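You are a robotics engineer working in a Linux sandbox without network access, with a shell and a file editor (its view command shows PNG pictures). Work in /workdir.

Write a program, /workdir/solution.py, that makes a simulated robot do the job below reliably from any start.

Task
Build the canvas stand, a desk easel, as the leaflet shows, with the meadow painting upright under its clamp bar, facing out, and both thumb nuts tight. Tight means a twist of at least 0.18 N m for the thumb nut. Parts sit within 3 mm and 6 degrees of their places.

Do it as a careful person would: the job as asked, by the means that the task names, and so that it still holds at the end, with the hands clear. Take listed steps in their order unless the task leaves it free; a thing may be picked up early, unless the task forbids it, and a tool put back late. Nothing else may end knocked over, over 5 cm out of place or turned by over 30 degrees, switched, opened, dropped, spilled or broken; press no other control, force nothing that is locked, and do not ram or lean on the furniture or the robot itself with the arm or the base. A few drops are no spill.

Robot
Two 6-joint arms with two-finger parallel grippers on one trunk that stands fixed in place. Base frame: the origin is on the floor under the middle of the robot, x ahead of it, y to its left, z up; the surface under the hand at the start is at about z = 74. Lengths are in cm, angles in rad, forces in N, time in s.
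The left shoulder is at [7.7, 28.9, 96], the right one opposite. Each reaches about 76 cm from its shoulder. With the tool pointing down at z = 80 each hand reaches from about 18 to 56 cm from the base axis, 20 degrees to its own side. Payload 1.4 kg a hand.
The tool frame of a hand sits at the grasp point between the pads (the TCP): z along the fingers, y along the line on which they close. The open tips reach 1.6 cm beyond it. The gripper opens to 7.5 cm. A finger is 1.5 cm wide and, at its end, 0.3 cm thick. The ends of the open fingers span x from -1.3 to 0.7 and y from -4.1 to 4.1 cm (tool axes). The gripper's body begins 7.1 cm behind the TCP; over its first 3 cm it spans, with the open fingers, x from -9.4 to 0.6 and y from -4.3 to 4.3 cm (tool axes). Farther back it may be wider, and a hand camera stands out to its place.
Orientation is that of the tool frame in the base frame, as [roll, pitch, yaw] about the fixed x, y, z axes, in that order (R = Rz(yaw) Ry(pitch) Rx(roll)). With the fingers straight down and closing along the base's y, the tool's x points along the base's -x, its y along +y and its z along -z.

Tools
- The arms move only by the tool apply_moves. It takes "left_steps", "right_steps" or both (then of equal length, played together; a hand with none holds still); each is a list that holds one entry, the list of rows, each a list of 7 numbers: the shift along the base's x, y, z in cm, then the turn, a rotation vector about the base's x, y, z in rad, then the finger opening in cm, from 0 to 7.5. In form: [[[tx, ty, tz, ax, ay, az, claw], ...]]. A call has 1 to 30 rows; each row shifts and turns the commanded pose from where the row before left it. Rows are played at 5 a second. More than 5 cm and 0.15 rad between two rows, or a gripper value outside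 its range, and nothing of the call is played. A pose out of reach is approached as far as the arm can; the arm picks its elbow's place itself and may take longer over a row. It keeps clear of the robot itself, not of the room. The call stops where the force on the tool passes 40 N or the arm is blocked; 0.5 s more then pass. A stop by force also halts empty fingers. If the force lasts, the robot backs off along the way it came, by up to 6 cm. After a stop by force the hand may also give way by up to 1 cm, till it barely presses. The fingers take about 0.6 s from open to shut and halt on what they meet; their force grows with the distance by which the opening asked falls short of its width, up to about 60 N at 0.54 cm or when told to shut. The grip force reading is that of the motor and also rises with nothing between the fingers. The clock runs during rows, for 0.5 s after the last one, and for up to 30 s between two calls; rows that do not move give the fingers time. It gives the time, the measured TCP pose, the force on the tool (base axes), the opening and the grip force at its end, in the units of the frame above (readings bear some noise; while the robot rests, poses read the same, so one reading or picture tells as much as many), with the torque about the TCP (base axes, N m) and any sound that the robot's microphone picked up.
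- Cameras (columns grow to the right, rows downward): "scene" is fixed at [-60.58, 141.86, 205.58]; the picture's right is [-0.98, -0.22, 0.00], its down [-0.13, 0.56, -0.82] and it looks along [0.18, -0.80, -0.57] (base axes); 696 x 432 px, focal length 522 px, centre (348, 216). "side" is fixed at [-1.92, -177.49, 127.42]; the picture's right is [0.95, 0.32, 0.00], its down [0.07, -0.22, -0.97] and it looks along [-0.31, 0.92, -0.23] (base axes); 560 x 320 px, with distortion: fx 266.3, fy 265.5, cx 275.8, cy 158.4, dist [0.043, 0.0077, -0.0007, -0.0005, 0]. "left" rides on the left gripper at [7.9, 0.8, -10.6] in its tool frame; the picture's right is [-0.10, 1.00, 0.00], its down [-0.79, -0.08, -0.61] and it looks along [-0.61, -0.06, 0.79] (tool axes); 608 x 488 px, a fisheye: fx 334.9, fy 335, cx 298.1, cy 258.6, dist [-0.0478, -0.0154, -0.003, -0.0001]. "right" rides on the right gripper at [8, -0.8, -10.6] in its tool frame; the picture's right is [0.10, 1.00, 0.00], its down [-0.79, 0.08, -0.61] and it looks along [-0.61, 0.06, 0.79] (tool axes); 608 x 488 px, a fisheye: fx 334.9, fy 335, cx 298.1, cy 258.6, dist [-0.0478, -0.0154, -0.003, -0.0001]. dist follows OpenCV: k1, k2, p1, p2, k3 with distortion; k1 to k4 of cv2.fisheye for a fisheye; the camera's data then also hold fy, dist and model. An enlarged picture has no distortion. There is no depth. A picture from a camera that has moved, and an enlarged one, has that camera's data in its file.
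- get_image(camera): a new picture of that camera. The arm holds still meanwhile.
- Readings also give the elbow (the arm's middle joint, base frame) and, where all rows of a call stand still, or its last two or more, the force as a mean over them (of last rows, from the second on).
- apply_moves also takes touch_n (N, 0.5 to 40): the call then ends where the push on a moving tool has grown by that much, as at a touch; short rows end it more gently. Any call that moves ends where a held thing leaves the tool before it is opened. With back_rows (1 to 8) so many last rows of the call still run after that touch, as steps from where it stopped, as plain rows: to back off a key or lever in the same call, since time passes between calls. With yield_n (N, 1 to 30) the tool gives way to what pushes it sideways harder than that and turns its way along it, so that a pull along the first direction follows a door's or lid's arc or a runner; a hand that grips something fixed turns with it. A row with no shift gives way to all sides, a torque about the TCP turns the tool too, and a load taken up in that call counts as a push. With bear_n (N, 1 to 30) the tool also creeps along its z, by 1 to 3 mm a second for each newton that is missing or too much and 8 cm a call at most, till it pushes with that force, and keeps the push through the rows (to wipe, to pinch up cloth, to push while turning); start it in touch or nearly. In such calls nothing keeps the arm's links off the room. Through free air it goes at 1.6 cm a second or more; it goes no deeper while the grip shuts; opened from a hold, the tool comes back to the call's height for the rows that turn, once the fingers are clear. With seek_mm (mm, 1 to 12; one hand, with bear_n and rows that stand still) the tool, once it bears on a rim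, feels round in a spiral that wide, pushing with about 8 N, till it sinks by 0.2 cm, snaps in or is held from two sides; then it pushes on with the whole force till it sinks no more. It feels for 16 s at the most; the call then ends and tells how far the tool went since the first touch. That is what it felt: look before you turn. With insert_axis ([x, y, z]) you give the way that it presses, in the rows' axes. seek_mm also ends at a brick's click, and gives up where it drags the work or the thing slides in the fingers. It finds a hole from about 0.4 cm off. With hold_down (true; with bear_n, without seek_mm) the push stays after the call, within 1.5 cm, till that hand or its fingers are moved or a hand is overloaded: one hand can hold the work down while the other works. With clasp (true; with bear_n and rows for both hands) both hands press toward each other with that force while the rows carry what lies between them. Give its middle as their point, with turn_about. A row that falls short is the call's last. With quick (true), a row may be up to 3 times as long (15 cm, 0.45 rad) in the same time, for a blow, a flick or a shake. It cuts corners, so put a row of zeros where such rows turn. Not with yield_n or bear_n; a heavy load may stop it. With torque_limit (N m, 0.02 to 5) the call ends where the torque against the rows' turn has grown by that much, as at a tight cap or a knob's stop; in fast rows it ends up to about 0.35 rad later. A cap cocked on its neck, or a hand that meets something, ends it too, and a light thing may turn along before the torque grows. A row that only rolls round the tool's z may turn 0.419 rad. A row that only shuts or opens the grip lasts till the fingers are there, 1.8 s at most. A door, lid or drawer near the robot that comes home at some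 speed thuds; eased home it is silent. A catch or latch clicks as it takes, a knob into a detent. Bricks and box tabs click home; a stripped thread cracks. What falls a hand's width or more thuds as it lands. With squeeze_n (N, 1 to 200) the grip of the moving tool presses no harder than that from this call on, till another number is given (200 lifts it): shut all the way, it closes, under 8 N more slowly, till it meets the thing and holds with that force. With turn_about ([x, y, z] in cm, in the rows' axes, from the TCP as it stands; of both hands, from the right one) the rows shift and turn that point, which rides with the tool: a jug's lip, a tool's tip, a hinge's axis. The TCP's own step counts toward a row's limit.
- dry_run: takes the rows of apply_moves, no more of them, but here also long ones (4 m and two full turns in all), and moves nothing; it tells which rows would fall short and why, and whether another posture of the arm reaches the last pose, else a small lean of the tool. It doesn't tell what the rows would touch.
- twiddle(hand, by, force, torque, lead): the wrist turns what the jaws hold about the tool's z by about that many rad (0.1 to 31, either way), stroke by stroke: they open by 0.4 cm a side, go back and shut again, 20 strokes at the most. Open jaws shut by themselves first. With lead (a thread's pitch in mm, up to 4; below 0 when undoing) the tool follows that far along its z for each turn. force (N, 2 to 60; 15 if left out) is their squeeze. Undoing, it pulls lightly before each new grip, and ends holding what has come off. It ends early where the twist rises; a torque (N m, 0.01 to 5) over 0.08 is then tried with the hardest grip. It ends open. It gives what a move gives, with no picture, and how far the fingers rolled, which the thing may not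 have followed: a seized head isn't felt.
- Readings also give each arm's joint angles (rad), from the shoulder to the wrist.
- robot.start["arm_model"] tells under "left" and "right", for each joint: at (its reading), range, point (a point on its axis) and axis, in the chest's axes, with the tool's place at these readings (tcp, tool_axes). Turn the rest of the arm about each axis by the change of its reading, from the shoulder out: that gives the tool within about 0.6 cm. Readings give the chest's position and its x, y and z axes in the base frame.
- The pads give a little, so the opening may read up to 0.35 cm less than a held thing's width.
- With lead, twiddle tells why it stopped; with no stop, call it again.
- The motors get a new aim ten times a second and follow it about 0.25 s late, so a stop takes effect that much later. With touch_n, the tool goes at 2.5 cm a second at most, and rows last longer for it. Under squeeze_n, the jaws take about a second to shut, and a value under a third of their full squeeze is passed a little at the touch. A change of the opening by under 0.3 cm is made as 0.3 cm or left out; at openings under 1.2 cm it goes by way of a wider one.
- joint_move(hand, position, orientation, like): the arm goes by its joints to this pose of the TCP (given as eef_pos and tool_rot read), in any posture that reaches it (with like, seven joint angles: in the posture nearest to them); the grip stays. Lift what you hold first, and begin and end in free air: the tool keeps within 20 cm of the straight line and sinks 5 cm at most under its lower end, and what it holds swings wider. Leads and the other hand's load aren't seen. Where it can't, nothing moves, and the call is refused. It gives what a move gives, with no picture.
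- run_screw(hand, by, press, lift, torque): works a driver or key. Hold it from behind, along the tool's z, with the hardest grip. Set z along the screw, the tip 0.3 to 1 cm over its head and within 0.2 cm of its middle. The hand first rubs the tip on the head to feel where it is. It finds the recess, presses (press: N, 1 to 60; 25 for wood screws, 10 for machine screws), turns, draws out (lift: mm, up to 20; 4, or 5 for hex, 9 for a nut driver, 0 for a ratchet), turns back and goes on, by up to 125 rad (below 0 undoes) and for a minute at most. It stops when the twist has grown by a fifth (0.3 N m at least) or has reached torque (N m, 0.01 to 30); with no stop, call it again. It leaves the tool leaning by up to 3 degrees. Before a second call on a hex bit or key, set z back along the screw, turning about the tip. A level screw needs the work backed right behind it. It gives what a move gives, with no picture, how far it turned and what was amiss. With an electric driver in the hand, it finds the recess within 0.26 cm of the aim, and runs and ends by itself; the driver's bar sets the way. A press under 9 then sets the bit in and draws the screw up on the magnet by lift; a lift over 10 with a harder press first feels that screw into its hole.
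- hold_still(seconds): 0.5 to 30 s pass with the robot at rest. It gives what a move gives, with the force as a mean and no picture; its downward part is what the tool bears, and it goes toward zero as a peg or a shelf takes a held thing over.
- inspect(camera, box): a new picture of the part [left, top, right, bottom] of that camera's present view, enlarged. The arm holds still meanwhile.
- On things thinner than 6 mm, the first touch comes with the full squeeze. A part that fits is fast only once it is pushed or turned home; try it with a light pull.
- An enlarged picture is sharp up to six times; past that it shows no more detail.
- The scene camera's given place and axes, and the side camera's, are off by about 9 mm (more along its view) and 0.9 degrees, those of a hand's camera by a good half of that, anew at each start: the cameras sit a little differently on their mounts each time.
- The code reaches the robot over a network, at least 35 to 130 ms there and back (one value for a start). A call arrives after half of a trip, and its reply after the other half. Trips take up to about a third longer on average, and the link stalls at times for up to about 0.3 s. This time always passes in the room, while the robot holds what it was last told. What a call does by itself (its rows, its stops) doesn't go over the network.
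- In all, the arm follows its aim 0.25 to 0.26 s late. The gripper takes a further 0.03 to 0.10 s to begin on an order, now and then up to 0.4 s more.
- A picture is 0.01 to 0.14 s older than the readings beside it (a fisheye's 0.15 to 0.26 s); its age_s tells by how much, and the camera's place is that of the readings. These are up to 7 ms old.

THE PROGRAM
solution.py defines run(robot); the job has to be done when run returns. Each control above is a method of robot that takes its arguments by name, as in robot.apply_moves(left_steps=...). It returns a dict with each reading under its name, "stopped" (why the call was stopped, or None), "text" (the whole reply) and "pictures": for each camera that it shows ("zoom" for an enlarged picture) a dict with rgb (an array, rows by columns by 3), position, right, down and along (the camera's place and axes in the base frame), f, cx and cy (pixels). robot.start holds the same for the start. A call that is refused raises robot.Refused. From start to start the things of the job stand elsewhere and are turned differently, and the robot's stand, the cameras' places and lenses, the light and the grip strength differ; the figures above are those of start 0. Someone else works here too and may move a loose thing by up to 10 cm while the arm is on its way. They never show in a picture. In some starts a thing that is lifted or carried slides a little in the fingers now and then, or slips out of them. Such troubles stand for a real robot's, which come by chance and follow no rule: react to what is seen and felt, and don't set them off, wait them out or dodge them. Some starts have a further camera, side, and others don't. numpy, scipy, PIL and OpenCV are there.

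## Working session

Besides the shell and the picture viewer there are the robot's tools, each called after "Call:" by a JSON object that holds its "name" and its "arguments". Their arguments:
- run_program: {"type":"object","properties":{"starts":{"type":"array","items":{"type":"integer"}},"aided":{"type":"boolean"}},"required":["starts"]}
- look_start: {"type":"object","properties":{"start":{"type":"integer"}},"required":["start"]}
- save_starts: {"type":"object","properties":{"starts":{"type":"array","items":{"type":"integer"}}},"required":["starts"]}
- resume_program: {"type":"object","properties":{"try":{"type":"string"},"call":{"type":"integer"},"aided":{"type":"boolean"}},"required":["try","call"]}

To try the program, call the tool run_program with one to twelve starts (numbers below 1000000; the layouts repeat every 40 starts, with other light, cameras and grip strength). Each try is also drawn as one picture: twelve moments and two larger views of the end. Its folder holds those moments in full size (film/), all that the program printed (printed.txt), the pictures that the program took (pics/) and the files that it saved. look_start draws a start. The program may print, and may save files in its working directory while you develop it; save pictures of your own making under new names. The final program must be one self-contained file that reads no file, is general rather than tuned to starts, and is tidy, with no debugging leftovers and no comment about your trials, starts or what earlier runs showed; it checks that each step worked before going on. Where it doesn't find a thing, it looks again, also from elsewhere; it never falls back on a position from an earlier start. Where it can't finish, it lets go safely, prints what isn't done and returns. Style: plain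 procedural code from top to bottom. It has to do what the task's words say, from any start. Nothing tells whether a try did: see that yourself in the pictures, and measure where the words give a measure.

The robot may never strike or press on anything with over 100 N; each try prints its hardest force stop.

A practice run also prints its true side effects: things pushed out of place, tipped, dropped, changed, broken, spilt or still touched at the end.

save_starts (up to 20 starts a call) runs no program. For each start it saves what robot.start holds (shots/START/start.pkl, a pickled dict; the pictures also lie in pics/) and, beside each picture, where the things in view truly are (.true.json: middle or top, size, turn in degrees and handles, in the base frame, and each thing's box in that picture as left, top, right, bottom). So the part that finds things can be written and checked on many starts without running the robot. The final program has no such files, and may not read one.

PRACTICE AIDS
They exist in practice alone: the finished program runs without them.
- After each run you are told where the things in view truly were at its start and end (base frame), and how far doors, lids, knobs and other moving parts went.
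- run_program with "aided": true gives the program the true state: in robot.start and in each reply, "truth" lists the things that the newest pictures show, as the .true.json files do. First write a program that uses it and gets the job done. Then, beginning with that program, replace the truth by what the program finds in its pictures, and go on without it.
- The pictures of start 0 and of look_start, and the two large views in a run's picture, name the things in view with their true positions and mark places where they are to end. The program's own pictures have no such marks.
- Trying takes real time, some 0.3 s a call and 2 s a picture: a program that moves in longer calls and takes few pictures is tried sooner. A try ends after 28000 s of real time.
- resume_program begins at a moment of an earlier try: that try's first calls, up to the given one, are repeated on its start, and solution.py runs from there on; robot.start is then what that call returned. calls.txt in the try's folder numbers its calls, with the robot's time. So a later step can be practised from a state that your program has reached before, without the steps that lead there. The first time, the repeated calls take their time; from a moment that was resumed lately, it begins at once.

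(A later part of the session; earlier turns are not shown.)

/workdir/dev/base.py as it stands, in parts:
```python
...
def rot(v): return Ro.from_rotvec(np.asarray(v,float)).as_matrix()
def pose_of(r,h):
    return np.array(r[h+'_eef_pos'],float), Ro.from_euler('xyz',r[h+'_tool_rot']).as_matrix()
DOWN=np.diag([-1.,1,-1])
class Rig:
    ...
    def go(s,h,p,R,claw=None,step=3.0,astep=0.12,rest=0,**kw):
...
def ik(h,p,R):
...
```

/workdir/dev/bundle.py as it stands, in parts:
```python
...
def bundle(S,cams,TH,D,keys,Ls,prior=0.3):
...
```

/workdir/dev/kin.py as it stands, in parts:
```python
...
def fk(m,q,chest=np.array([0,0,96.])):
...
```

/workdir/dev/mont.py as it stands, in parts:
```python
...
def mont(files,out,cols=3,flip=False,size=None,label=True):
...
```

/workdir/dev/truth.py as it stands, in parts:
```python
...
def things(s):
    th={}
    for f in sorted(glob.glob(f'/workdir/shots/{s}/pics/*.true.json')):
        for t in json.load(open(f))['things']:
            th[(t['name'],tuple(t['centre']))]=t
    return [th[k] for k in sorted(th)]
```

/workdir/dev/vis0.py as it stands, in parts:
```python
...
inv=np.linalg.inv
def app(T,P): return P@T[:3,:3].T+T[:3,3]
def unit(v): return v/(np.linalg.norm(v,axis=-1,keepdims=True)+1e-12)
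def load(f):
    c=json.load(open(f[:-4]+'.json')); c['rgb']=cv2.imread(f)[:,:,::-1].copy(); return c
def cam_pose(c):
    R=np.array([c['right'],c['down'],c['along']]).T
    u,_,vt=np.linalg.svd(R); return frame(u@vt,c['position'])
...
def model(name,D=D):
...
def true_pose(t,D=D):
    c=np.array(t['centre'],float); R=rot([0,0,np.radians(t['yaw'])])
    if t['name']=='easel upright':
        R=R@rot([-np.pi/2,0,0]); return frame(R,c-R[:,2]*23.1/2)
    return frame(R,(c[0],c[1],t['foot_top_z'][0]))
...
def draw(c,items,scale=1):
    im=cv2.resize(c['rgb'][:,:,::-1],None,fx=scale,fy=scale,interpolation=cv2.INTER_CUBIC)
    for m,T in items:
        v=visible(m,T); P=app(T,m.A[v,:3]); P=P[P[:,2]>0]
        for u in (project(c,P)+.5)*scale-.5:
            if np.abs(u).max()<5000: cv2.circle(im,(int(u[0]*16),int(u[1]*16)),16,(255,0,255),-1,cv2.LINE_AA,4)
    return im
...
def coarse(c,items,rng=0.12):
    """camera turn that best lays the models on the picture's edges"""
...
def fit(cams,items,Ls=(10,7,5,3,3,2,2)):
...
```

Call:
{"name": "run_program", "arguments": {"starts": [11], "aided": true}}

```text
start 11: the program ran to its end; ended at 201 s after 152 calls; force stops 0; side effects: none; picture: runs/006_start11/film.png
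truly, at the start (base frame, cm): easel base middle [45.2, 0.7, 77.2], turned -87.0 degrees; easel upright middle [44.0, 17.7, 74.6], turned -91.0 degrees; easel upright middle [43.5, 22.0, 74.6], turned -90.0 degrees; easel ledge middle [47.0, 34.3, 75.0], turned -53.0 degrees; back rail middle [30.2, 2.3, 74.9], turned -91.0 degrees; clamp bar middle [38.3, -21.0, 75.0], turned -4.0 degrees; head rail middle [36.1, -34.1, 74.6], turned -119.0 degrees; poppy meadow painting middle [52.5, -26.5, 81.3], turned -82.0 degrees; small brush cup middle [32.8, 34.3, 76.1], turned 137.0 degrees; thumb nut middle [27.5, 19.4, 74.7], turned 12.0 degrees; thumb nut middle [60.5, -1.4, 74.7], turned -98.0 degrees; canvas rest middle [52.5, -26.5, 75.4], turned -82.0 degrees; leaflet middle [71.7, 22.8, 87.3], turned -89.0 degrees
truly, at the end (base frame, cm): easel base middle [45.2, 0.7, 77.2], turned -87.0 degrees; easel upright middle [44.0, 17.7, 74.6], turned -91.0 degrees; easel upright middle [43.5, 22.0, 74.6], turned -90.0 degrees; easel ledge middle [47.0, 34.3, 75.0], turned -53.0 degrees; back rail middle [30.2, 2.3, 74.9], turned -91.0 degrees; clamp bar middle [38.3, -21.0, 75.0], turned -4.0 degrees; head rail middle [36.1, -34.1, 74.6], turned -119.0 degrees; poppy meadow painting middle [52.5, -26.5, 81.3], turned -82.0 degrees; small brush cup middle [32.8, 34.3, 76.1], turned 137.0 degrees; thumb nut middle [27.5, 19.4, 74.7], turned 12.0 degrees; thumb nut middle [60.5, -1.4, 74.7], turned -98.0 degrees; canvas rest middle [52.5, -26.5, 75.4], turned -82.0 degrees; leaflet middle [71.7, 22.8, 87.3], turned -89.0 degrees
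[0.823 0.807 0.929 1.398 0.363 1.687] [0.845, 0.812, 0.0, 0.792, 1.518, 1.922, 1.681]
[ 0.065  0.975  1.086  1.116 -0.775  1.544] [0.007, 0.951, 0.0, 1.028, 1.236, 0.794, 1.454]
0 [33.1 -3.  88. ] [33.04, -3.47, 87.97] [-2.4, -2.4, 0.0]
0 [33.2 -3.  88. ] [33.22, -3.46, 88.01] [-2.8, -1.6, 0.2]
0 [33.3 -3.  88. ] [33.37, -3.42, 88.05] [-2.8, -0.7, -0.8]
0 [33.4 -3.  88. ] [33.37, -3.41, 88.05] [-2.3, -1.7, 0.1]
0 [33.3 -3.  88. ] [33.35, -3.39, 88.06] [-1.7, -1.4, -0.6]
0 [33.2 -3.  88. ] [33.23, -3.42, 88.02] [2.0, 2.3, 0.4]
0 [33.1 -3.  88. ] [33.08, -3.52, 88.0] [2.7, 2.8, -0.5]
0 [33. -3. 88.] [32.96, -3.59, 88.01] [4.0, 3.0, 0.0]
0 [32.9 -3.  88. ] [32.8, -3.58, 87.99] [3.5, 2.8, -0.3]
1 [32.9 -2.9 88. ] [32.8, -3.58, 87.95] [1.0, 0.4, -0.2]
1 [32.9 -2.8 88. ] [32.82, -3.42, 88.03] [-1.7, -1.1, -0.8]
1 [32.9 -2.7 88. ] [32.82, -3.34, 88.05] [-2.1, -1.4, -0.2]
1 [32.9 -2.6 88. ] [32.8, -3.19, 88.12] [-2.1, -1.3, 0.0]
1 [32.9 -2.7 88. ] [32.8, -3.25, 88.06] [0.7, 0.6, -0.2]
1 [32.9 -2.8 88. ] [32.8, -3.26, 88.06] [0.7, 0.0, -0.3]
1 [32.9 -2.9 88. ] [32.75, -3.48, 87.97] [1.5, 1.5, -0.8]
1 [32.9 -3.  88. ] [32.71, -3.58, 88.0] [2.2, 2.5, 0.3]
1 [32.9 -3.1 88. ] [32.71, -3.58, 88.0] [1.9, 2.5, -0.4]
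2 [32.9 -3.1 88.1] [32.76, -3.61, 88.12] [2.8, 2.7, 0.2]
2 [32.9 -3.1 88.2] [32.76, -3.62, 88.12] [2.0, 2.8, 0.7]
2 [32.9 -3.1 88.3] [32.73, -3.6, 88.17] [0.2, 0.3, -1.4]
2 [32.9 -3.1 88.4] [32.78, -3.51, 88.29] [-1.2, -1.0, -0.9]
2 [32.9 -3.1 88.3] [32.79, -3.5, 88.3] [-1.8, -1.2, -0.4]
2 [32.9 -3.1 88.2] [32.82, -3.58, 88.23] [1.5, 0.5, -0.1]
2 [32.9 -3.1 88.1] [32.81, -3.58, 88.23] [0.5, -0.2, -0.3]
2 [32.9 -3.1 88. ] [32.69, -3.68, 88.05] [1.8, 1.6, 1.0]
2 [32.9 -3.1 87.9] [32.73, -3.71, 88.03] [1.6, 0.9, -0.8]
[0.777 0.271 2.038 0.248 0.347 1.152] [0.812, 0.154, 0.0, 2.056, 0.363, 1.934, 1.176]
[ 0.795  0.302  1.907  0.357  0.032 -0.143] [0.801, 0.192, 0.0, 1.922, 0.452, 1.609, -0.133]
```

```bash
cd /workdir; ls runs/
```

```text
003_start0
004_start0
005_start0
006_start11
```

```bash
cd /workdir; ls runs/006_start11; cat > dev/m3.py <<'EOF'
import sys; sys.path.insert(0,'dev')
from bundle import *
from base import ik,pose_of
import kin
log=pickle.load(open('runs/006_start11/log.pkl','rb'))
st=pickle.load(open('shots/11/start.pkl','rb'))
for e in log:
    if e['tag']!='view': continue
    h=e['h']; p,R=pose_of(e['read'],h); q=np.array(e['read'][h+'_joint angles']); pf,Rf=kin.fk(st['arm_model'][h],q)
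    print(h,'read-cmd',p-e['cmd'][0],np.degrees(Ro.from_matrix(R@e['cmd'][1].T).as_rotvec()).round(1),'fk-read',pf-p,np.degrees(Ro.from_matrix(Rf@R.T).as_rotvec()).round(1), 'ik-q',np.abs(ik(h,p,R)[0]+[0,0,0,0,np.pi/2,0]-q[[0,1,3,4,5,6]]).max().round(3))
EOF
python3 dev/m3.py
```

```text
calls.txt
film
film.png
log.pkl
pics
printed.txt
solution.py
right read-cmd [-0.03 -0.02 -0.03] [0.9 0.1 1.6] fk-read [-0.   -0.01 -0.07] [-0.1  0.   0. ] ik-q 0.176
right read-cmd [-0.23 -0.32  0.1 ] [ 0.4 -1.4  0.2] fk-read [-0.01  0.01  0.01] [-0.   0.   0.1] ik-q 0.153
right read-cmd [-0.07 -0.3  -0.13] [-0.8  0.9  1. ] fk-read [-0.01  0.01  0.01] [ 0.1 -0.1  0. ] ik-q 0.125
right read-cmd [-0.04 -0.5   0.1 ] [0.1 0.1 1.5] fk-read [-0.01  0.   -0.04] [-0. -0.  0.] ik-q 0.112
right read-cmd [-0.03 -0.65  0.02] [-0.6  0.1  0.9] fk-read [ 0.01 -0.04 -0.01] [-0.  -0.  -0.1] ik-q 0.101
right read-cmd [-0.06 -0.46 -0.12] [-0.1  1.1  1.1] fk-read [-0.04  0.01  0.01] [0. 0. 0.] ik-q 0.156
right read-cmd [-0.13 -0.56  0.03] [-0.2 -0.1  0.8] fk-read [ 0.02 -0.02 -0.02] [-0.  -0.1 -0. ] ik-q 0.156
right read-cmd [-0.06 -0.8  -0.09] [-1.3  0.1  0.4] fk-read [-0.03 -0.03 -0.09] [-0.2  0.1 -0.1] ik-q 0.125
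right read-cmd [-0.02 -0.55  0.08] [0.  0.8 0.8] fk-read [-0.02  0.06 -0.01] [0.1 0.  0.1] ik-q 0.149
right read-cmd [ 0.07 -0.85 -0.13] [-0.3  0.   1.8] fk-read [-0.03 -0.01 -0.05] [-0.1  0.1 -0. ] ik-q 0.093
right read-cmd [ 0.58 -0.29  0.09] [ 1.8 -1.8  1.6] fk-read [-0.03 -0.02 -0.05] [-0.   0.1 -0. ] ik-q 0.18
right read-cmd [-0.17 -0.59 -0.04] [-0.5  0.9  1.2] fk-read [ 0.01  0.01 -0.01] [-0.1 -0.  -0.1] ik-q 0.094
right read-cmd [-0.09 -0.6   0.03] [-0.4  1.   0.7] fk-read [ 0.01 -0.03 -0.04] [-0.1 -0.  -0. ] ik-q 0.149
right read-cmd [-0.07 -0.85  0.09] [ 0.3 -0.4  1.4] fk-read [ 0.01 -0.   -0.02] [ 0.1  0.1 -0. ] ik-q 0.147
right read-cmd [-0.15 -0.63 -0.07] [ 0.8 -0.3  1.5] fk-read [ 0.01 -0.01  0.03] [0.1 0.1 0. ] ik-q 0.112
right read-cmd [-0.03 -0.51  0.02] [-1.1  0.8  0.7] fk-read [ 0.03 -0.03  0.  ] [-0.  0. -0.] ik-q 0.111
right read-cmd [-0.09 -0.61 -0.  ] [-0.4 -0.1  1.7] fk-read [0.03 0.   0.01] [ 0.  -0.1 -0. ] ik-q 0.107
right read-cmd [ 0.06 -0.59  0.04] [ 0.2 -1.6  0.9] fk-read [-0.03  0.01 -0.04] [-0.1  0.  -0. ] ik-q 0.131
right read-cmd [-0.12 -0.6  -0.  ] [0.  0.2 1.1] fk-read [-0.01 -0.03 -0.03] [ 0.   0.1 -0.1] ik-q 0.106
right read-cmd [-0.14 -0.5   0.24] [ 0.5 -0.1  1.5] fk-read [ 0.03 -0.01  0.01] [ 0.1  0.  -0.1] ik-q 0.117
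right read-cmd [-0.22 -0.6  -0.07] [-0.2 -0.1  0.7] fk-read [-0.02 -0.02 -0.02] [-0. -0.  0.] ik-q 0.129
right read-cmd [-0.13 -0.47  0.31] [ 0.4 -0.7  1.5] fk-read [0.02 0.01 0.01] [-0. -0. -0.] ik-q 0.104
left read-cmd [-0.22  0.2   0.1 ] [ 0.3  0.2 -0.4] fk-read [-0.05  0.01 -0.06] [ 0.1  0.1 -0.1] ik-q 0.109
left read-cmd [-0.08  0.02  0.05] [-0.1 -0.1  0.4] fk-read [-0.02  0.01 -0.02] [ 0.   0.  -0.1] ik-q 0.106
left read-cmd [-0.11  0.02  0.13] [-0.4 -0.2  0.6] fk-read [0.01 0.05 0.  ] [0.  0.1 0. ] ik-q 0.17
left read-cmd [ 0.   -0.16 -0.1 ] [-0.1 -0.  -0.4] fk-read [ 0.02  0.01 -0.  ] [-0.  0. -0.] ik-q 0.136
left read-cmd [ 0.06 -0.27 -0.14] [ 0.  -0.2  0.3] fk-read [ 0.04 -0.03  0.06] [-0.1 -0.2  0.1] ik-q 0.105
left read-cmd [0.05 0.05 0.12] [ 0.2 -0.2  0.2] fk-read [0.02 0.01 0.06] [ 0.  -0.1 -0.1] ik-q 0.139
left read-cmd [ 0.04 -0.11 -0.16] [-0.3  0.4  0.4] fk-read [-0.01  0.03 -0.04] [-0.   0.1 -0.1] ik-q 0.143
left read-cmd [ 0.03 -0.33 -0.12] [-0.4  0.  -0.3] fk-read [-0.01 -0.01 -0.  ] [0. 0. 0.] ik-q 0.119
left read-cmd [-0.02 -0.17  0.11] [ 0.4 -0.5 -0.3] fk-read [-0.01 -0.   -0.  ] [-0. -0. -0.] ik-q 0.144
left read-cmd [10.38  1.44 -6.23] [  3.9  52.1 130.1] fk-read [-0.01  0.05  0.01] [ 0.1  0.  -0. ] ik-q 0.177
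left read-cmd [ 9.05 -1.26 -5.45] [-35.1  70.9  75. ] fk-read [ 0.02 -0.01  0.05] [ 0.  -0.2 -0. ] ik-q 0.15
left read-cmd [ 7.23 -1.88 -3.95] [-0.9 86.9 88.1] fk-read [-0.05  0.   -0.03] [ 0.   0.1 -0. ] ik-q 0.191
left read-cmd [ 2.37  3.02 -2.56] [-3.7 15.  14.5] fk-read [ 0.    0.02 -0.01] [-0.  -0.   0.1] ik-q 0.164
left read-cmd [ 2.11  2.89 -2.71] [-10.8   7.9  17. ] fk-read [-0.01  0.05 -0.02] [0.1 0.1 0.1] ik-q 0.136
left read-cmd [ 2.21  2.76 -2.37] [-3.6 -5.2 20.7] fk-read [0.03 0.05 0.02] [-0.   0.1  0. ] ik-q 0.094
left read-cmd [ 2.17  3.08 -2.55] [-10.6   5.9  17.1] fk-read [-0.02 -0.01 -0.03] [ 0.1  0.1 -0. ] ik-q 0.121
left read-cmd [ 1.36  2.4  -2.41] [10.8  4.2 23.1] fk-read [-0.04 -0.03 -0.04] [-0.   0.1 -0.1] ik-q 0.196
left read-cmd [ 1.63  2.49 -2.58] [-6.6  5.6 24. ] fk-read [-0.05 -0.03 -0.03] [-0.   0.2 -0.1] ik-q 0.137
left read-cmd [6.05 9.42 3.03] [-35.4  18.6  42. ] fk-read [ 0.06  0.02 -0.05] [-0.1  0.   0.1] ik-q 0.131
left read-cmd [-0.13  1.51  1.87] [   1.5   11.7 -177.5] fk-read [ 0.02  0.02 -0.01] [-0.   0.1  0.1] ik-q 0.177
left read-cmd [9.87 5.25 3.04] [-6.7 48.6 23.4] fk-read [-0.01  0.01  0.  ] [0. 0. 0.] ik-q 0.133
left read-cmd [3.06 1.32 1.73] [ -4.8  19.3 127.5] fk-read [ 0.01  0.01 -0.05] [0.2 0.1 0.1] ik-q 0.179
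```

```bash
cd /workdir; sed -i 's/13\.13/16.63/' dev/base.py; cat > dev/m4.py <<'EOF'
import sys; sys.path.insert(0,'dev')
from bundle import *
log=pickle.load(open('runs/006_start11/log.pkl','rb'))
TH=[t for t in things(11) if model(t['name'])]
D2,_,_=pickle.load(open('tmp/b005.pkl','rb'))
D2.update(bt=1.8,tilt=0.21,sz=6.2,hw=2.1,hd=1.3,ro=2.45,ri=2.05,ul=12,ut=20.7,us=23.1,ur=0.3,nr=0.33,hr=0.4)
W=[(model(t['name'],D2),true_pose(t)) for t in TH]
cams=[];S=[];keep=[]
for i,e in enumerate(log):
    c=e['cam']; C=cam_pose(c); items=[(m,inv(C)@T) for m,T in W]
    try:
        X0=coarse(c,items,0.15); items=[(m,X0@T) for m,T in items]
        X,er,fr,n=fit([c],items,(16,12,10,7,5,3,3,2))
    except Exception as ex: print(i,ex); continue
    if fr>0.6 and n>150: keep.append(i); cams.append(C@inv(X@X0)); S.append([c])
    else: print('drop',i,fr,n)
nv=sum(log[i]['tag']=='view' for i in keep)
idx=[k for k,i in enumerate(keep) if log[i]['tag']=='view']
keys=[k for k in D if k not in('bx','by','ur','nr','hr')]
cs=[cams[k] for k in idx]
D3,O=bundle([S[k] for k in idx],cs,TH,D2,keys,(4,4,3,3,2,2,1.5,1.5))
W=[(model(t['name'],D3),T) for t,T in zip(TH,O)]
for k,C in zip(idx,cs): cams[k]=C
for k in range(len(keep)):
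    X,er,fr,n=fit(S[k],[(m,inv(cams[k])@T) for m,T in W],(3,2,2,1.5,1.5)); cams[k]=cams[k]@inv(X)
pickle.dump((D3,keep,cams,O),open('tmp/b006.pkl','wb'))
mont([draw(S[k][0],[(m,inv(cams[k])@T) for m,T in W],1.5) for k in (0,5,10,25)],'tmp/a.png',2)
EOF
time python3 dev/m4.py
```

```text
med 0.31542335013859174 25354
bt=2.073(0.005) sx=5.999(0.002) sy=2.697(0.004) sz=6.199(0.005) tilt=0.180(0.002) sw=3.583(0.004) sd=2.678(0.005) hw=1.998(0.006) hd=1.152(0.007) rx=7.512(0.004) ry=-5.682(0.005) ro=2.260(0.003) ri=2.260(0.003) rz=2.340(0.007) ul=11.954(0.011) ut=20.666(0.014) us=22.992(0.017) uw=1.474(0.007) lt=1.301(0.015) lh=1.929(0.010) ll=0.002(0.014) ly=1.353(0.023) lw=2.041(0.026) ld=1.175(0.032) lx=5.978(0.016) kw=1.430(0.007) kd=1.231(0.008) kx=5.997(0.004) ky=0.002(0.004) cy=1.220(0.008) cw=1.470(0.012) cd=1.241(0.013) cx=6.000(0.006) hx=6.042(0.021) nh=0.579(0.009) ci=1.319(0.009)
real	1m25.988s
user	1m25.020s
sys	0m2.396s
```

View /workdir/tmp/a.png

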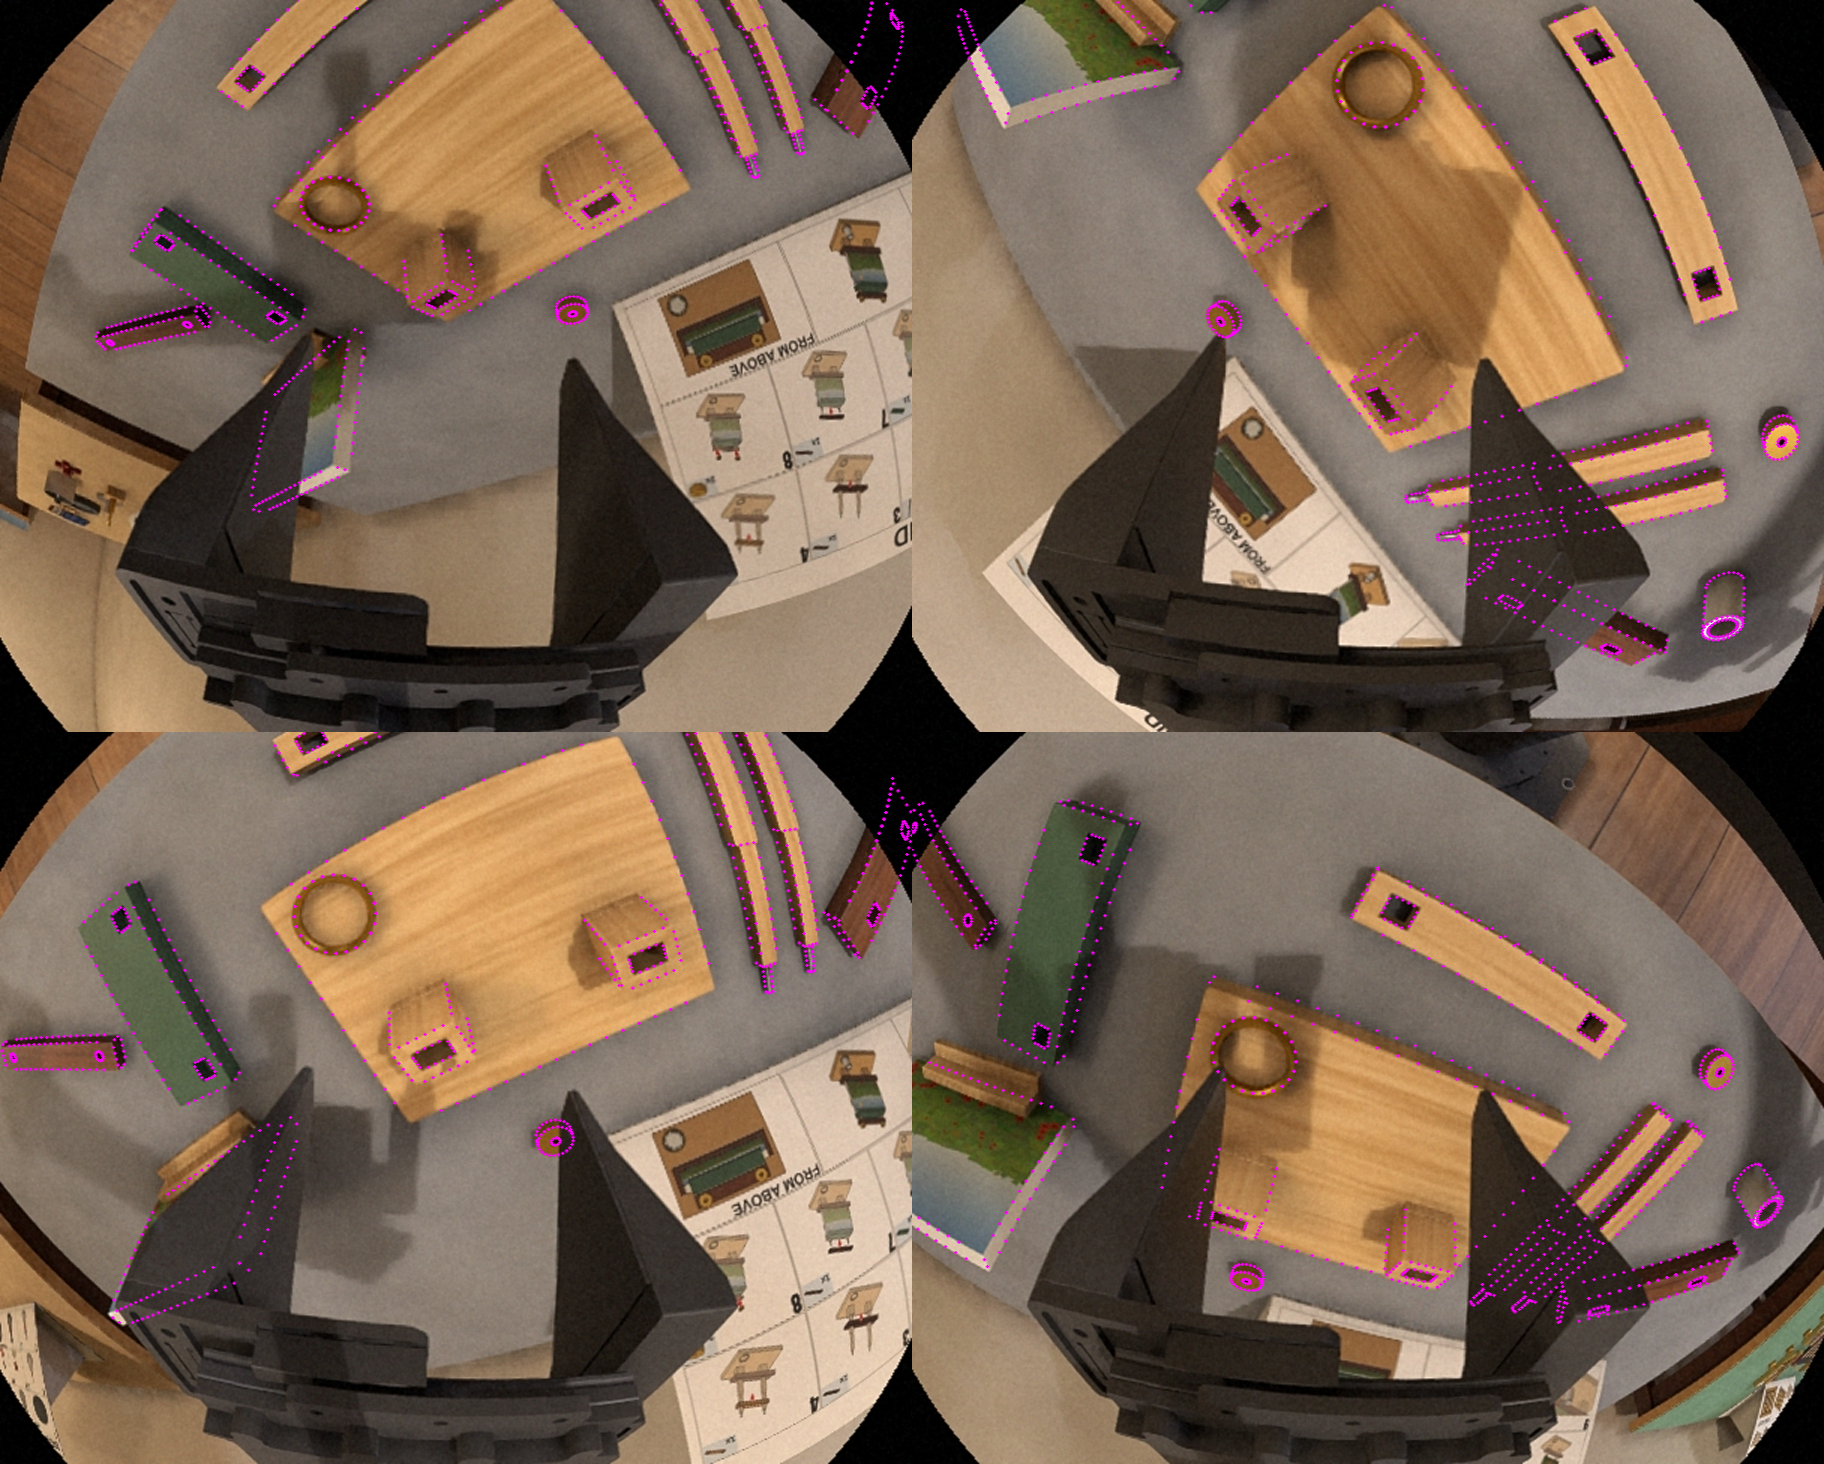

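```bash
cd /workdir; cat > dev/m5.py <<'EOF'
import sys; sys.path.insert(0,'dev')
from bundle import *
from base import pose_of
from scipy.optimize import least_squares
log=pickle.load(open('runs/006_start11/log.pkl','rb'))
D3,keep,cams,O=pickle.load(open('tmp/b006.pkl','rb'))
st=pickle.load(open('shots/11/start.pkl','rb'))
def axes(m,q):
    R=np.eye(3); t=np.zeros(3); out=[]
    for i in range(7):
        a=np.array(m['axis'][i])
        if not a.any(): continue
        a=unit(a); p=np.array(m['point'][i]); out.append((R@p+t+[0,0,96],R@a))
        Ri=rot(a*(q[i]-m['at'][i])); t=t+R@(p-Ri@p); R=R@Ri
    return out
for h in ('right','left'):
    rows=[]
    for i,C1 in zip(keep,cams):
        e=log[i]
        if e['h']!=h: continue
        C=cam_pose(e['cam']); q=np.array(e['read'][h+'_joint angles']); ax=axes(st['arm_model'][h],q); p,R=pose_of(e['read'],h)
        w=Ro.from_matrix(C1[:3,:3]@C[:3,:3].T).as_rotvec(); d=C1[:3,3]-C[:3,3]
        J=np.array([np.r_[a,np.cross(a,C[:3,3]-pp)] for pp,a in ax]).T
        tcp=app(C1@inv(C),p)-p
        dq=np.linalg.solve(J,np.r_[w,d])
        rows.append((q,J,w,d,R,C,ax,p,e['tag']))
        if h=='right' and (e['tag']=='view' or i%3==0): print(e['tag'],q[[0,1,3,4,5,6]].round(2),'w',np.degrees(w).round(1),'wtool',np.degrees(R.T@w).round(1),'tcp',tcp,'dq',np.degrees(dq).round(1))
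    pickle.dump(rows,open(f'tmp/rows_{h}.pkl','wb'))
EOF
python3 dev/m5.py
```

```text
view [0.84 0.81 0.79 1.52 1.92 1.68] w [-2.3  0.4  2.4] wtool [ 1.  -1.3 -3. ] tcp [ 0.17 -0.06 -0.33] dq [ 0.2  2.8 -4.2  2.6  1.2 -2.3]
view [0.01 0.95 1.03 1.24 0.79 1.45] w [-1.2  0.6  1.6] wtool [ 1.6 -1.1 -0.7] tcp [ 0.15  0.65 -0.43] dq [ 1.   2.4 -4.2  2.8  1.2 -0.6]
view [ 1.06  0.11  2.    0.57  2.05 -0.04] w [-4.3  0.   0.8] wtool [ 1.4  2.6 -3.1] tcp [ 0.35 -0.74 -0.31] dq [-0.3  1.8 -1.3  2.3  1.4 -2.1]
view [0.95 0.69 1.23 1.08 1.98 1.59] w [-3.   0.2  1.9] wtool [ 1.4 -1.3 -2.9] tcp [ 0.18 -0.15 -0.46] dq [ 0.2  2.3 -2.9  2.3  1.3 -2.1]
view [ 0.66  0.25  1.87  0.52  1.55 -0.69] w [-4.3  0.5  0.8] wtool [-0.2  3.8 -2.1] tcp [ 0.14 -0.67 -0.57] dq [ 0.3  2.  -1.9  3.   2.4 -1.9]
view [0.91 1.07 0.61 1.43 2.01 0.12] w [-3.9  0.6  1.3] wtool [ 2.2  2.3 -2.7] tcp [ 0.13 -0.67 -0.08] dq [ 0.1  3.8 -6.1  5.2  1.9 -1.4]
view [ 0.61  0.92  0.66  1.44  1.54 -0.22] w [-3.7  1.   1.8] wtool [ 1.5  3.4 -1.9] tcp [-0.15 -0.63 -0.23] dq [ 0.4  3.6 -5.9  5.3  2.2 -1.6]
view [ 0.82 -0.02  2.17  0.43  1.73 -1.28] w [-4.4 -0.4  0.2] wtool [-1.7  3.3 -2.4] tcp [ 0.58 -0.88 -0.4 ] dq [-0.5  1.8 -1.1  1.9  2.4 -2.4]
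view [0.99 0.89 0.82 1.4  2.11 0.21] w [-3.9  0.4  1.2] wtool [ 2.2  1.9 -2.8] tcp [ 0.27 -0.61  0.01] dq [-0.   2.7 -3.9  3.9  1.8 -1.4]
view [0.5  0.54 1.52 0.76 1.35 0.26] w [-3.3  1.1  1.5] wtool [ 2.5  2.4 -1.6] tcp [-0.22 -0.33 -0.59] dq [ 0.7  2.  -2.6  3.5  2.  -1.6]
view [0.52 0.96 0.67 1.5  1.52 1.08] w [-2.1  0.8  2.1] wtool [ 2.3 -0.4 -2. ] tcp [-0.1   0.12 -0.4 ] dq [ 0.7  4.1 -6.9  4.6  1.4 -1.3]
view [0.95 0.44 1.74 0.51 2.02 0.48] w [-3.9  0.6  1. ] wtool [ 2.2  1.6 -3.1] tcp [ 0.15 -0.54 -0.57] dq [ 0.   2.1 -2.1  2.8  1.2 -1.9]
view [ 1.12  0.98  0.83  1.34  2.22 -0.24] w [-4.2 -0.4  1. ] wtool [ 1.6  2.7 -3. ] tcp [ 0.52 -0.65  0.2 ] dq [-0.2  2.3 -3.1  3.5  2.2 -1.6]
view [0.35 0.69 1.   1.42 1.18 0.23] w [-2.6  1.2  2.2] wtool [ 2.5  2.2 -1.3] tcp [-0.31 -0.12 -0.25] dq [ 0.9  2.5 -3.9  4.   2.  -1.5]
view [0.22 0.51 1.37 0.98 1.22 0.89] w [-2.2  1.5  1.8] wtool [ 2.8  0.6 -1.4] tcp [-0.22  0.39 -0.6 ] dq [ 1.2  2.2 -2.9  3.   1.5 -1.2]
view [ 1.05  0.35  1.75  0.71  1.95 -1.06] w [-4.5 -1.   0.8] wtool [-0.9  3.6 -2.9] tcp [ 0.6  -0.81 -0.07] dq [-0.3  1.5 -1.2  2.3  2.6 -2.2]
view [0.7  0.15 2.   0.45 1.74 0.99] w [-3.2  0.8  1.3] wtool [ 2.5  0.4 -2.5] tcp [ 0.03 -0.09 -0.71] dq [ 0.5  2.3 -2.1  2.3  1.3 -1.7]
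view [0.19 0.75 1.34 1.14 1.01 1.77] w [-1.3  0.1  1.8] wtool [ 0.9 -1.6 -1.2] tcp [ 0.19  0.44 -0.46] dq [ 0.9  2.1 -3.2  1.9  1.4 -0.9]
view [0.47 0.37 1.77 0.45 1.55 0.84] w [-2.9  1.3  1. ] wtool [ 2.7  0.8 -1.9] tcp [-0.04 -0.07 -0.77] dq [ 0.6  2.1 -2.5  2.9  1.5 -1.4]
view [0.6  0.66 1.23 1.16 1.71 1.21] w [-2.4  1.1  1.9] wtool [ 2.2 -0.4 -2.3] tcp [-0.04 -0.08 -0.34] dq [ 0.5  2.4 -3.3  2.9  1.3 -1.5]
view [ 0.4  -0.03  2.28  0.25  1.29  0.77] w [-2.9  1.   0.9] wtool [ 2.7  1.  -1.4] tcp [ 0.    0.05 -0.81] dq [ 1.   2.1 -1.8  2.1  1.8 -1.3]
view [0.58 0.27 1.64 0.8  1.49 1.19] w [-2.8  0.6  1.4] wtool [ 2.5 -0.3 -1.9] tcp [-0.04  0.02 -0.63] dq [ 0.7  2.  -2.3  2.4  1.5 -1.5]
fine [0.72 0.62 1.41 1.11 1.56 0.41] w [-3.   0.8  2.2] wtool [ 2.7  1.7 -2.1] tcp [-0.05 -0.37 -0.11] dq [ 0.6  2.2 -2.9  3.4  1.8 -1.6]
fine [0.72 0.63 1.4  1.12 1.56 0.4 ] w [-3.   0.8  2.1] wtool [ 2.6  1.7 -2. ] tcp [-0.02 -0.39 -0.15] dq [ 0.5  2.2 -2.9  3.3  1.8 -1.6]
fine [0.72 0.62 1.41 1.12 1.56 0.41] w [-3.1  0.9  2. ] wtool [ 2.7  1.8 -1.9] tcp [ 0.06 -0.46 -0.16] dq [ 0.4  2.3 -3.   3.4  1.8 -1.6]
fine [0.73 0.61 1.42 1.11 1.56 0.41] w [-3.1  0.8  1.9] wtool [ 2.7  1.8 -1.8] tcp [ 0.06 -0.56 -0.15] dq [ 0.3  2.1 -2.8  3.3  1.8 -1.6]
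fine [0.73 0.61 1.42 1.11 1.56 0.41] w [-3.1  0.8  2. ] wtool [ 2.7  1.8 -1.9] tcp [ 0.03 -0.52 -0.17] dq [ 0.4  2.2 -2.8  3.3  1.8 -1.6]
fine [0.73 0.61 1.43 1.11 1.56 0.41] w [-3.1  0.9  2.1] wtool [ 2.7  1.8 -2.1] tcp [-0.08 -0.41 -0.19] dq [ 0.6  2.2 -2.8  3.3  1.8 -1.6]
fine [0.72 0.61 1.43 1.11 1.56 0.41] w [-3.1  0.9  2.2] wtool [ 2.7  1.8 -2.1] tcp [-0.07 -0.41 -0.17] dq [ 0.6  2.2 -2.8  3.4  1.8 -1.6]
fine [0.73 0.61 1.42 1.11 1.56 0.41] w [-3.   0.8  2.1] wtool [ 2.7  1.7 -2. ] tcp [-0.02 -0.41 -0.16] dq [ 0.5  2.2 -2.8  3.3  1.8 -1.6]
fine [0.72 0.61 1.43 1.11 1.56 0.41] w [-3.1  0.9  2.1] wtool [ 2.7  1.8 -2. ] tcp [-0.02 -0.45 -0.16] dq [ 0.5  2.2 -2.9  3.4  1.8 -1.6]
```

```bash
cd /workdir; cat > dev/m6.py <<'EOF'
import sys; sys.path.insert(0,'dev')
from bundle import *
def sk(v): return np.array([[0,-v[2],v[1]],[v[2],0,-v[0]],[-v[1],v[0],0]])
for h in ('right','left'):
    rows=[r for r in pickle.load(open(f'tmp/rows_{h}.pkl','rb')) if r[-1]=='view']
    def feats(r,use):
        q,J,w,d,R,C,ax,p,_=r; cols=[]; q=q[[0,1,3,4,5,6]]
        if 'off' in use: cols+=list(J.T)
        if 'tool' in use:
            for a in R.T: cols.append(np.r_[a,np.cross(a,C[:3,3]-p)])
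            for a in R.T: cols.append(np.r_[0,0,0,a]*30)
        if 'base' in use:
            for a in np.eye(3): cols.append(np.r_[a,np.cross(a,C[:3,3]-ax[0][0])])
            for a in np.eye(3): cols.append(np.r_[0,0,0,a]*30)
        if 'grav' in use:
            ms=[((ax[1][0]+ax[2][0])/2,1.3,2),((ax[2][0]+ax[3][0])/2,1.0,3),(ax[3][0],0.4,3),(ax[4][0],0.4,4),(p-R[:,2]*12-R[:,0]*3,0.7,6)]
            for j in range(1,6):
                tau=sum(np.cross(P-ax[j][0],[0,0,-m*9.81/100])@ax[j][1] for P,m,k in ms if k>j)
                cols.append(J[:,j]*tau/(3 if j<3 else 1))
        if 'sin' in use:
            for j in range(6): cols+= [J[:,j]*np.sin(q[j]),J[:,j]*np.cos(q[j])]
        if 'lin' in use:
            for j in range(6): cols+= [J[:,j]*q[j]]
        return np.array(cols).T
    for use in (['off'],['tool'],['off','tool'],['off','tool','grav'],['off','tool','base'],['off','tool','base','grav'],['off','tool','lin'],['off','tool','grav','lin'],['off','tool','sin']):
        Wt=np.r_[[25]*3,[1]*3]
        A=np.vstack([feats(r,use)*Wt[:,None] for r in rows]); b=np.concatenate([np.r_[r[2],r[3]]*Wt for r in rows]); ww=np.ones(len(b))
        for _ in range(5):
            x=np.linalg.solve(A.T@(A*ww[:,None])+np.eye(A.shape[1])*(0.08/0.04)**2,A.T@(b*ww)); e=(b-A@x).reshape(-1,6); ww=np.repeat(1/(1+(np.linalg.norm(e,axis=1)/0.3)**2),6)
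        print(h,use,'rot deg',np.degrees(np.median(np.linalg.norm(e[:,:3],axis=1))/25).round(2),'pos',np.median(np.linalg.norm(e[:,3:],axis=1)).round(2), np.degrees(x).round(1) if use in(['off','tool','grav'],['off','tool']) else '')
EOF
python3 dev/m6.py
```

```text
right ['off'] rot deg 0.61 pos 0.36 
right ['tool'] rot deg 1.58 pos 0.49 
right ['off', 'tool'] rot deg 0.25 pos 0.29 [ 0.2  1.3 -2.2  2.9  2.1 -0.9 -0.3  0.9 -1.   0.8  0.5  0.8]
right ['off', 'tool', 'grav'] rot deg 0.23 pos 0.23 [ 0.2  1.6 -4.3  2.6  2.1 -0.8 -0.2  0.9 -1.1  0.8  0.4  0.8 -0.1  1.2
  0.8  0.4 -0.8]
right ['off', 'tool', 'base'] rot deg 0.2 pos 0.07 
right ['off', 'tool', 'base', 'grav'] rot deg 0.14 pos 0.07 
right ['off', 'tool', 'lin'] rot deg 0.22 pos 0.17 
right ['off', 'tool', 'grav', 'lin'] rot deg 0.2 pos 0.16 
right ['off', 'tool', 'sin'] rot deg 0.22 pos 0.15 
left ['off'] rot deg 0.46 pos 0.51 
left ['tool'] rot deg 0.73 pos 0.18 
left ['off', 'tool'] rot deg 0.33 pos 0.14 [-0.1 -0.5  1.1 -1.4 -0.8 -1.6 -0.   0.1  1.5  1.2  0.6  0.2]
left ['off', 'tool', 'grav'] rot deg 0.25 pos 0.14 [-0.1 -0.4  0.2 -1.4 -0.8 -1.6 -0.   0.1  1.5  1.2  0.7  0.2 -0.   0.5
  0.2  0.6 -1.2]
left ['off', 'tool', 'base'] rot deg 0.24 pos 0.09 
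left ['off', 'tool', 'base', 'grav'] rot deg 0.2 pos 0.07 
left ['off', 'tool', 'lin'] rot deg 0.24 pos 0.11 
left ['off', 'tool', 'grav', 'lin'] rot deg 0.25 pos 0.11 
left ['off', 'tool', 'sin'] rot deg 0.23 pos 0.13 
```

```bash
cd /workdir; cat >> dev/base.py <<'EOF'
def tool(z,x):
    z=np.array(z,float); z/=np.linalg.norm(z); x=np.array(x,float); x=x-z*(x@z); x/=np.linalg.norm(x)
    return np.array([x,np.cross(z,x),z]).T
def goto(g,h,p,R,claw=None,n=2,**kw):
    for i in range(n):
        g.cmd[h]=pose_of(g.last,h); r=g.go(h,p,R,claw,rest=1,**kw)
    return r
EOF
cat dev/base.py > solution.py; cat >> solution.py <<'EOF'
def run(robot):
    g=Rig(robot); log=[]
    def snap(h,tag):
        r=robot.get_image(camera=h); c=r['pictures'][h]
        log.append(dict(h=h,tag=tag,cam=c,read={k:v for k,v in g.last.items() if k.startswith(('left','right'))},truth=r.get('truth'))); return c
    goto(g,'left',[30,25,100],DOWN,n=1)
    goto(g,'right',[33,-8,94],DOWN)
    goto(g,'left',[33,14,108],tool([0.05,-1,-0.1],[0,0,-1]))
    c=snap('left','hand'); print(g.last['text'])
    goto(g,'right',[33,-8,94],rot([0,0,1.57])@DOWN); snap('left','hand')
    goto(g,'right',[33,-8,94],rot([0,0,-1.2])@DOWN); snap('left','hand')
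    goto(g,'right',[33,-8,94],rot([0,0,1.57])@DOWN,claw=0); snap('left','hand')
    goto(g,'left',[30,30,100],DOWN,n=1)
    goto(g,'right',[33,-10,100],DOWN)
    for w in (0,1.2,2.5,5,7.5):
        r=g.go('right',*g.cmd['right'],claw=w,rest=4); snap('right','finger'); print(w,r['right_grip_width'],r['right_grasp_force'])
    # the base: right socket at about (47.6,-5.2,80.2)
    R=rot([0,0,0.05])@rot([0,-0.3,0])@DOWN
    goto(g,'right',[47.6,-5.0,88],R,claw=7); snap('right','above')
    goto(g,'right',[47.5,-5.0,79.2],R,step=1.5); snap('right','at')
    r=g.go('right',*g.cmd['right'],claw=0,rest=4); print(r['right_grip_width'],r['right_grasp_force'],r['right_ft_force']); snap('right','grip')
    r=g.go('right',g.cmd['right'][0]+[0,0,4],R,step=0.7,rest=3); print(r['text']); snap('right','lift'); print([t for t in log[-1]['truth'] if t['name']=='easel base'])
    R=rot([0,0,-0.8])@R
    r=g.go('right',g.cmd['right'][0]+[-5,-2,0],R,step=1,astep=.06,rest=3); print(r['text']); snap('right','lift'); print([t for t in log[-1]['truth'] if t['name']=='easel base'])
    r=g.go('right',g.cmd['right'][0]+[0,0,-4],R,step=0.7,rest=3); print(r['text'])
    r=g.go('right',*g.cmd['right'],claw=7,rest=4)
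    r=g.go('right',g.cmd['right'][0]+[0,0,12],R)
    pickle.dump(log,open('log.pkl','wb'))
EOF
```

```text
(no output)
```

Call:
{"name": "run_program", "arguments": {"starts": [11], "aided": true}}

```text
start 11: the program ran to its end; ended at 66 s after 43 calls; force stops 0; side effects: none; picture: runs/007_start11/film.png
truly, at the start (base frame, cm): easel base middle [45.2, 0.7, 77.2], turned -87.0 degrees; easel upright middle [44.0, 17.7, 74.6], turned -91.0 degrees; easel upright middle [43.5, 22.0, 74.6], turned -90.0 degrees; easel ledge middle [47.0, 34.3, 75.0], turned -53.0 degrees; back rail middle [30.2, 2.3, 74.9], turned -91.0 degrees; clamp bar middle [38.3, -21.0, 75.0], turned -4.0 degrees; head rail middle [36.1, -34.1, 74.6], turned -119.0 degrees; poppy meadow painting middle [52.5, -26.5, 81.3], turned -82.0 degrees; small brush cup middle [32.8, 34.3, 76.1], turned 137.0 degrees; thumb nut middle [27.5, 19.4, 74.7], turned 12.0 degrees; thumb nut middle [60.5, -1.4, 74.7], turned -98.0 degrees; canvas rest middle [52.5, -26.5, 75.4], turned -82.0 degrees; leaflet middle [71.7, 22.8, 87.3], turned -89.0 degrees
truly, at the end (base frame, cm): easel base middle [44.5, -2.8, 78.0], turned -132.0 degrees; easel upright middle [44.0, 17.7, 74.6], turned -91.0 degrees; easel upright middle [43.5, 22.0, 74.6], turned -90.0 degrees; easel ledge middle [47.0, 34.3, 75.0], turned -53.0 degrees; back rail middle [30.2, 2.3, 74.9], turned -91.0 degrees; clamp bar middle [38.3, -21.0, 75.0], turned -4.0 degrees; head rail middle [36.1, -34.1, 74.6], turned -119.0 degrees; poppy meadow painting middle [52.5, -26.5, 81.3], turned -82.0 degrees; small brush cup middle [32.8, 34.3, 76.1], turned 137.0 degrees; thumb nut middle [27.5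, 19.4, 74.7], turned 12.0 degrees; thumb nut middle [60.5, -1.4, 74.7], turned -98.0 degrees; canvas rest middle [52.5, -26.5, 75.4], turned -82.0 degrees; leaflet middle [71.7, 22.8, 87.3], turned -89.0 degrees
ight_eef_pos: [47.33, -5.49, 82.44]
right_tool_rot: [-3.112, 0.292, -3.086]
right_ft_force: [4.1, 1.9, -6.1]
right_mean force: [4.26, 2.92, -6.67]
right_wrist_torque: [-0.28, -0.16, -0.02]
right_grip_width: 3.56
right_grasp_force: 58.1
right_joint angles: [0.55, 0.841, 0.0, 1.241, 0.813, 1.733, 0.478]
right_elbow: [24.49, -18.71, 113.61]
right joints allow a turn about the tool's z of: [1.571, -2.618]
chest position: [0.02, -0.01, 96.0]
chest axes: [[1.0, 0.0, -0.0001], [0.0, 1.0, 0.0], [0.0001, 0.0, 1.0]]
[{'name': 'easel base', 'centre': [44.9, -0.4, 79.8], 'size': [22.0, 17.0, 6.5], 'yaw': -86.0, 'tilt': 4, 'foot_top_z': [75.7, 83.9]}]
clock: 59.8
left_eef_pos: [30.14, 29.99, 100.15]
left_tool_rot: [-3.133, 0.005, 3.138]
left_ft_force: [-0.7, -0.3, -0.6]
left_mean force: [-0.76, -0.25, -0.15]
left_wrist_torque: [-0.03, -0.02, 0.0]
left_grip_width: 7.5
left_grasp_force: 0.0
left_joint angles: [-0.005, 0.047, 0.0, 1.691, 1.398, 1.56, -0.009]
left_elbow: [9.19, 30.02, 122.4]
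right_eef_pos: [41.98, -7.45, 82.43]
right_tool_rot: [-3.105, 0.302, 2.414]
right_ft_force: [3.8, 2.2, -7.7]
right_mean force: [3.64, 2.1, -6.54]
right_wrist_torque: [-0.22, 0.11, -0.01]
right_grip_width: 3.56
right_grasp_force: 57.5
right_joint angles: [0.581, 0.702, 0.0, 1.482, 0.916, 1.873, 1.309]
right_elbow: [21.9, -19.49, 116.19]
right joints allow a turn about the tool's z of: [0.698, -3.491]
chest position: [0.02, -0.01, 96.0]
chest axes: [[1.0, 0.0, -0.0001], [0.0, 1.0, 0.0], [0.0001, 0.0, 1.0]]
[{'name': 'easel base', 'centre': [44.4, -2.3, 79.9], 'size': [22.0, 17.0, 6.5], 'yaw': -131.0, 'tilt': 5, 'foot_top_z': [75.3, 84.4]}]
clock: 62.3
left_eef_pos: [30.14, 30.0, 100.15]
left_tool_rot: [-3.133, 0.005, 3.138]
left_ft_force: [-0.4, 0.7, 0.2]
left_mean force: [-0.53, 0.22, -0.22]
left_wrist_torque: [-0.01, 0.04, -0.02]
left_grip_width: 7.5
left_grasp_force: 0.0
left_joint angles: [-0.005, 0.047, 0.0, 1.691, 1.398, 1.562, -0.009]
left_elbow: [9.19, 30.02, 122.4]
right_eef_pos: [41.89, -7.72, 79.96]
right_tool_rot: [-3.102, 0.302, 2.414]
right_ft_force: [-3.6, -5.5, 15.7]
right_mean force: [-3.17, -5.24, 16.75]
right_wrist_torque: [0.87, -0.45, 0.04]
right_grip_width: 3.56
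right_grasp_force: 57.9
right_joint angles: [0.578, 0.737, 0.0, 1.529, 0.836, 1.873, 1.304]
right_elbow: [22.51, -19.21, 115.59]
right joints allow a turn about the tool's z of: [0.698, -3.491]
chest position: [-0.02, -0.02, 96.0]
chest axes: [[1.0, 0.0, 0.0003], [0.0, 1.0, 0.0001], [-0.0003, -0.0001, 1.0]]
```

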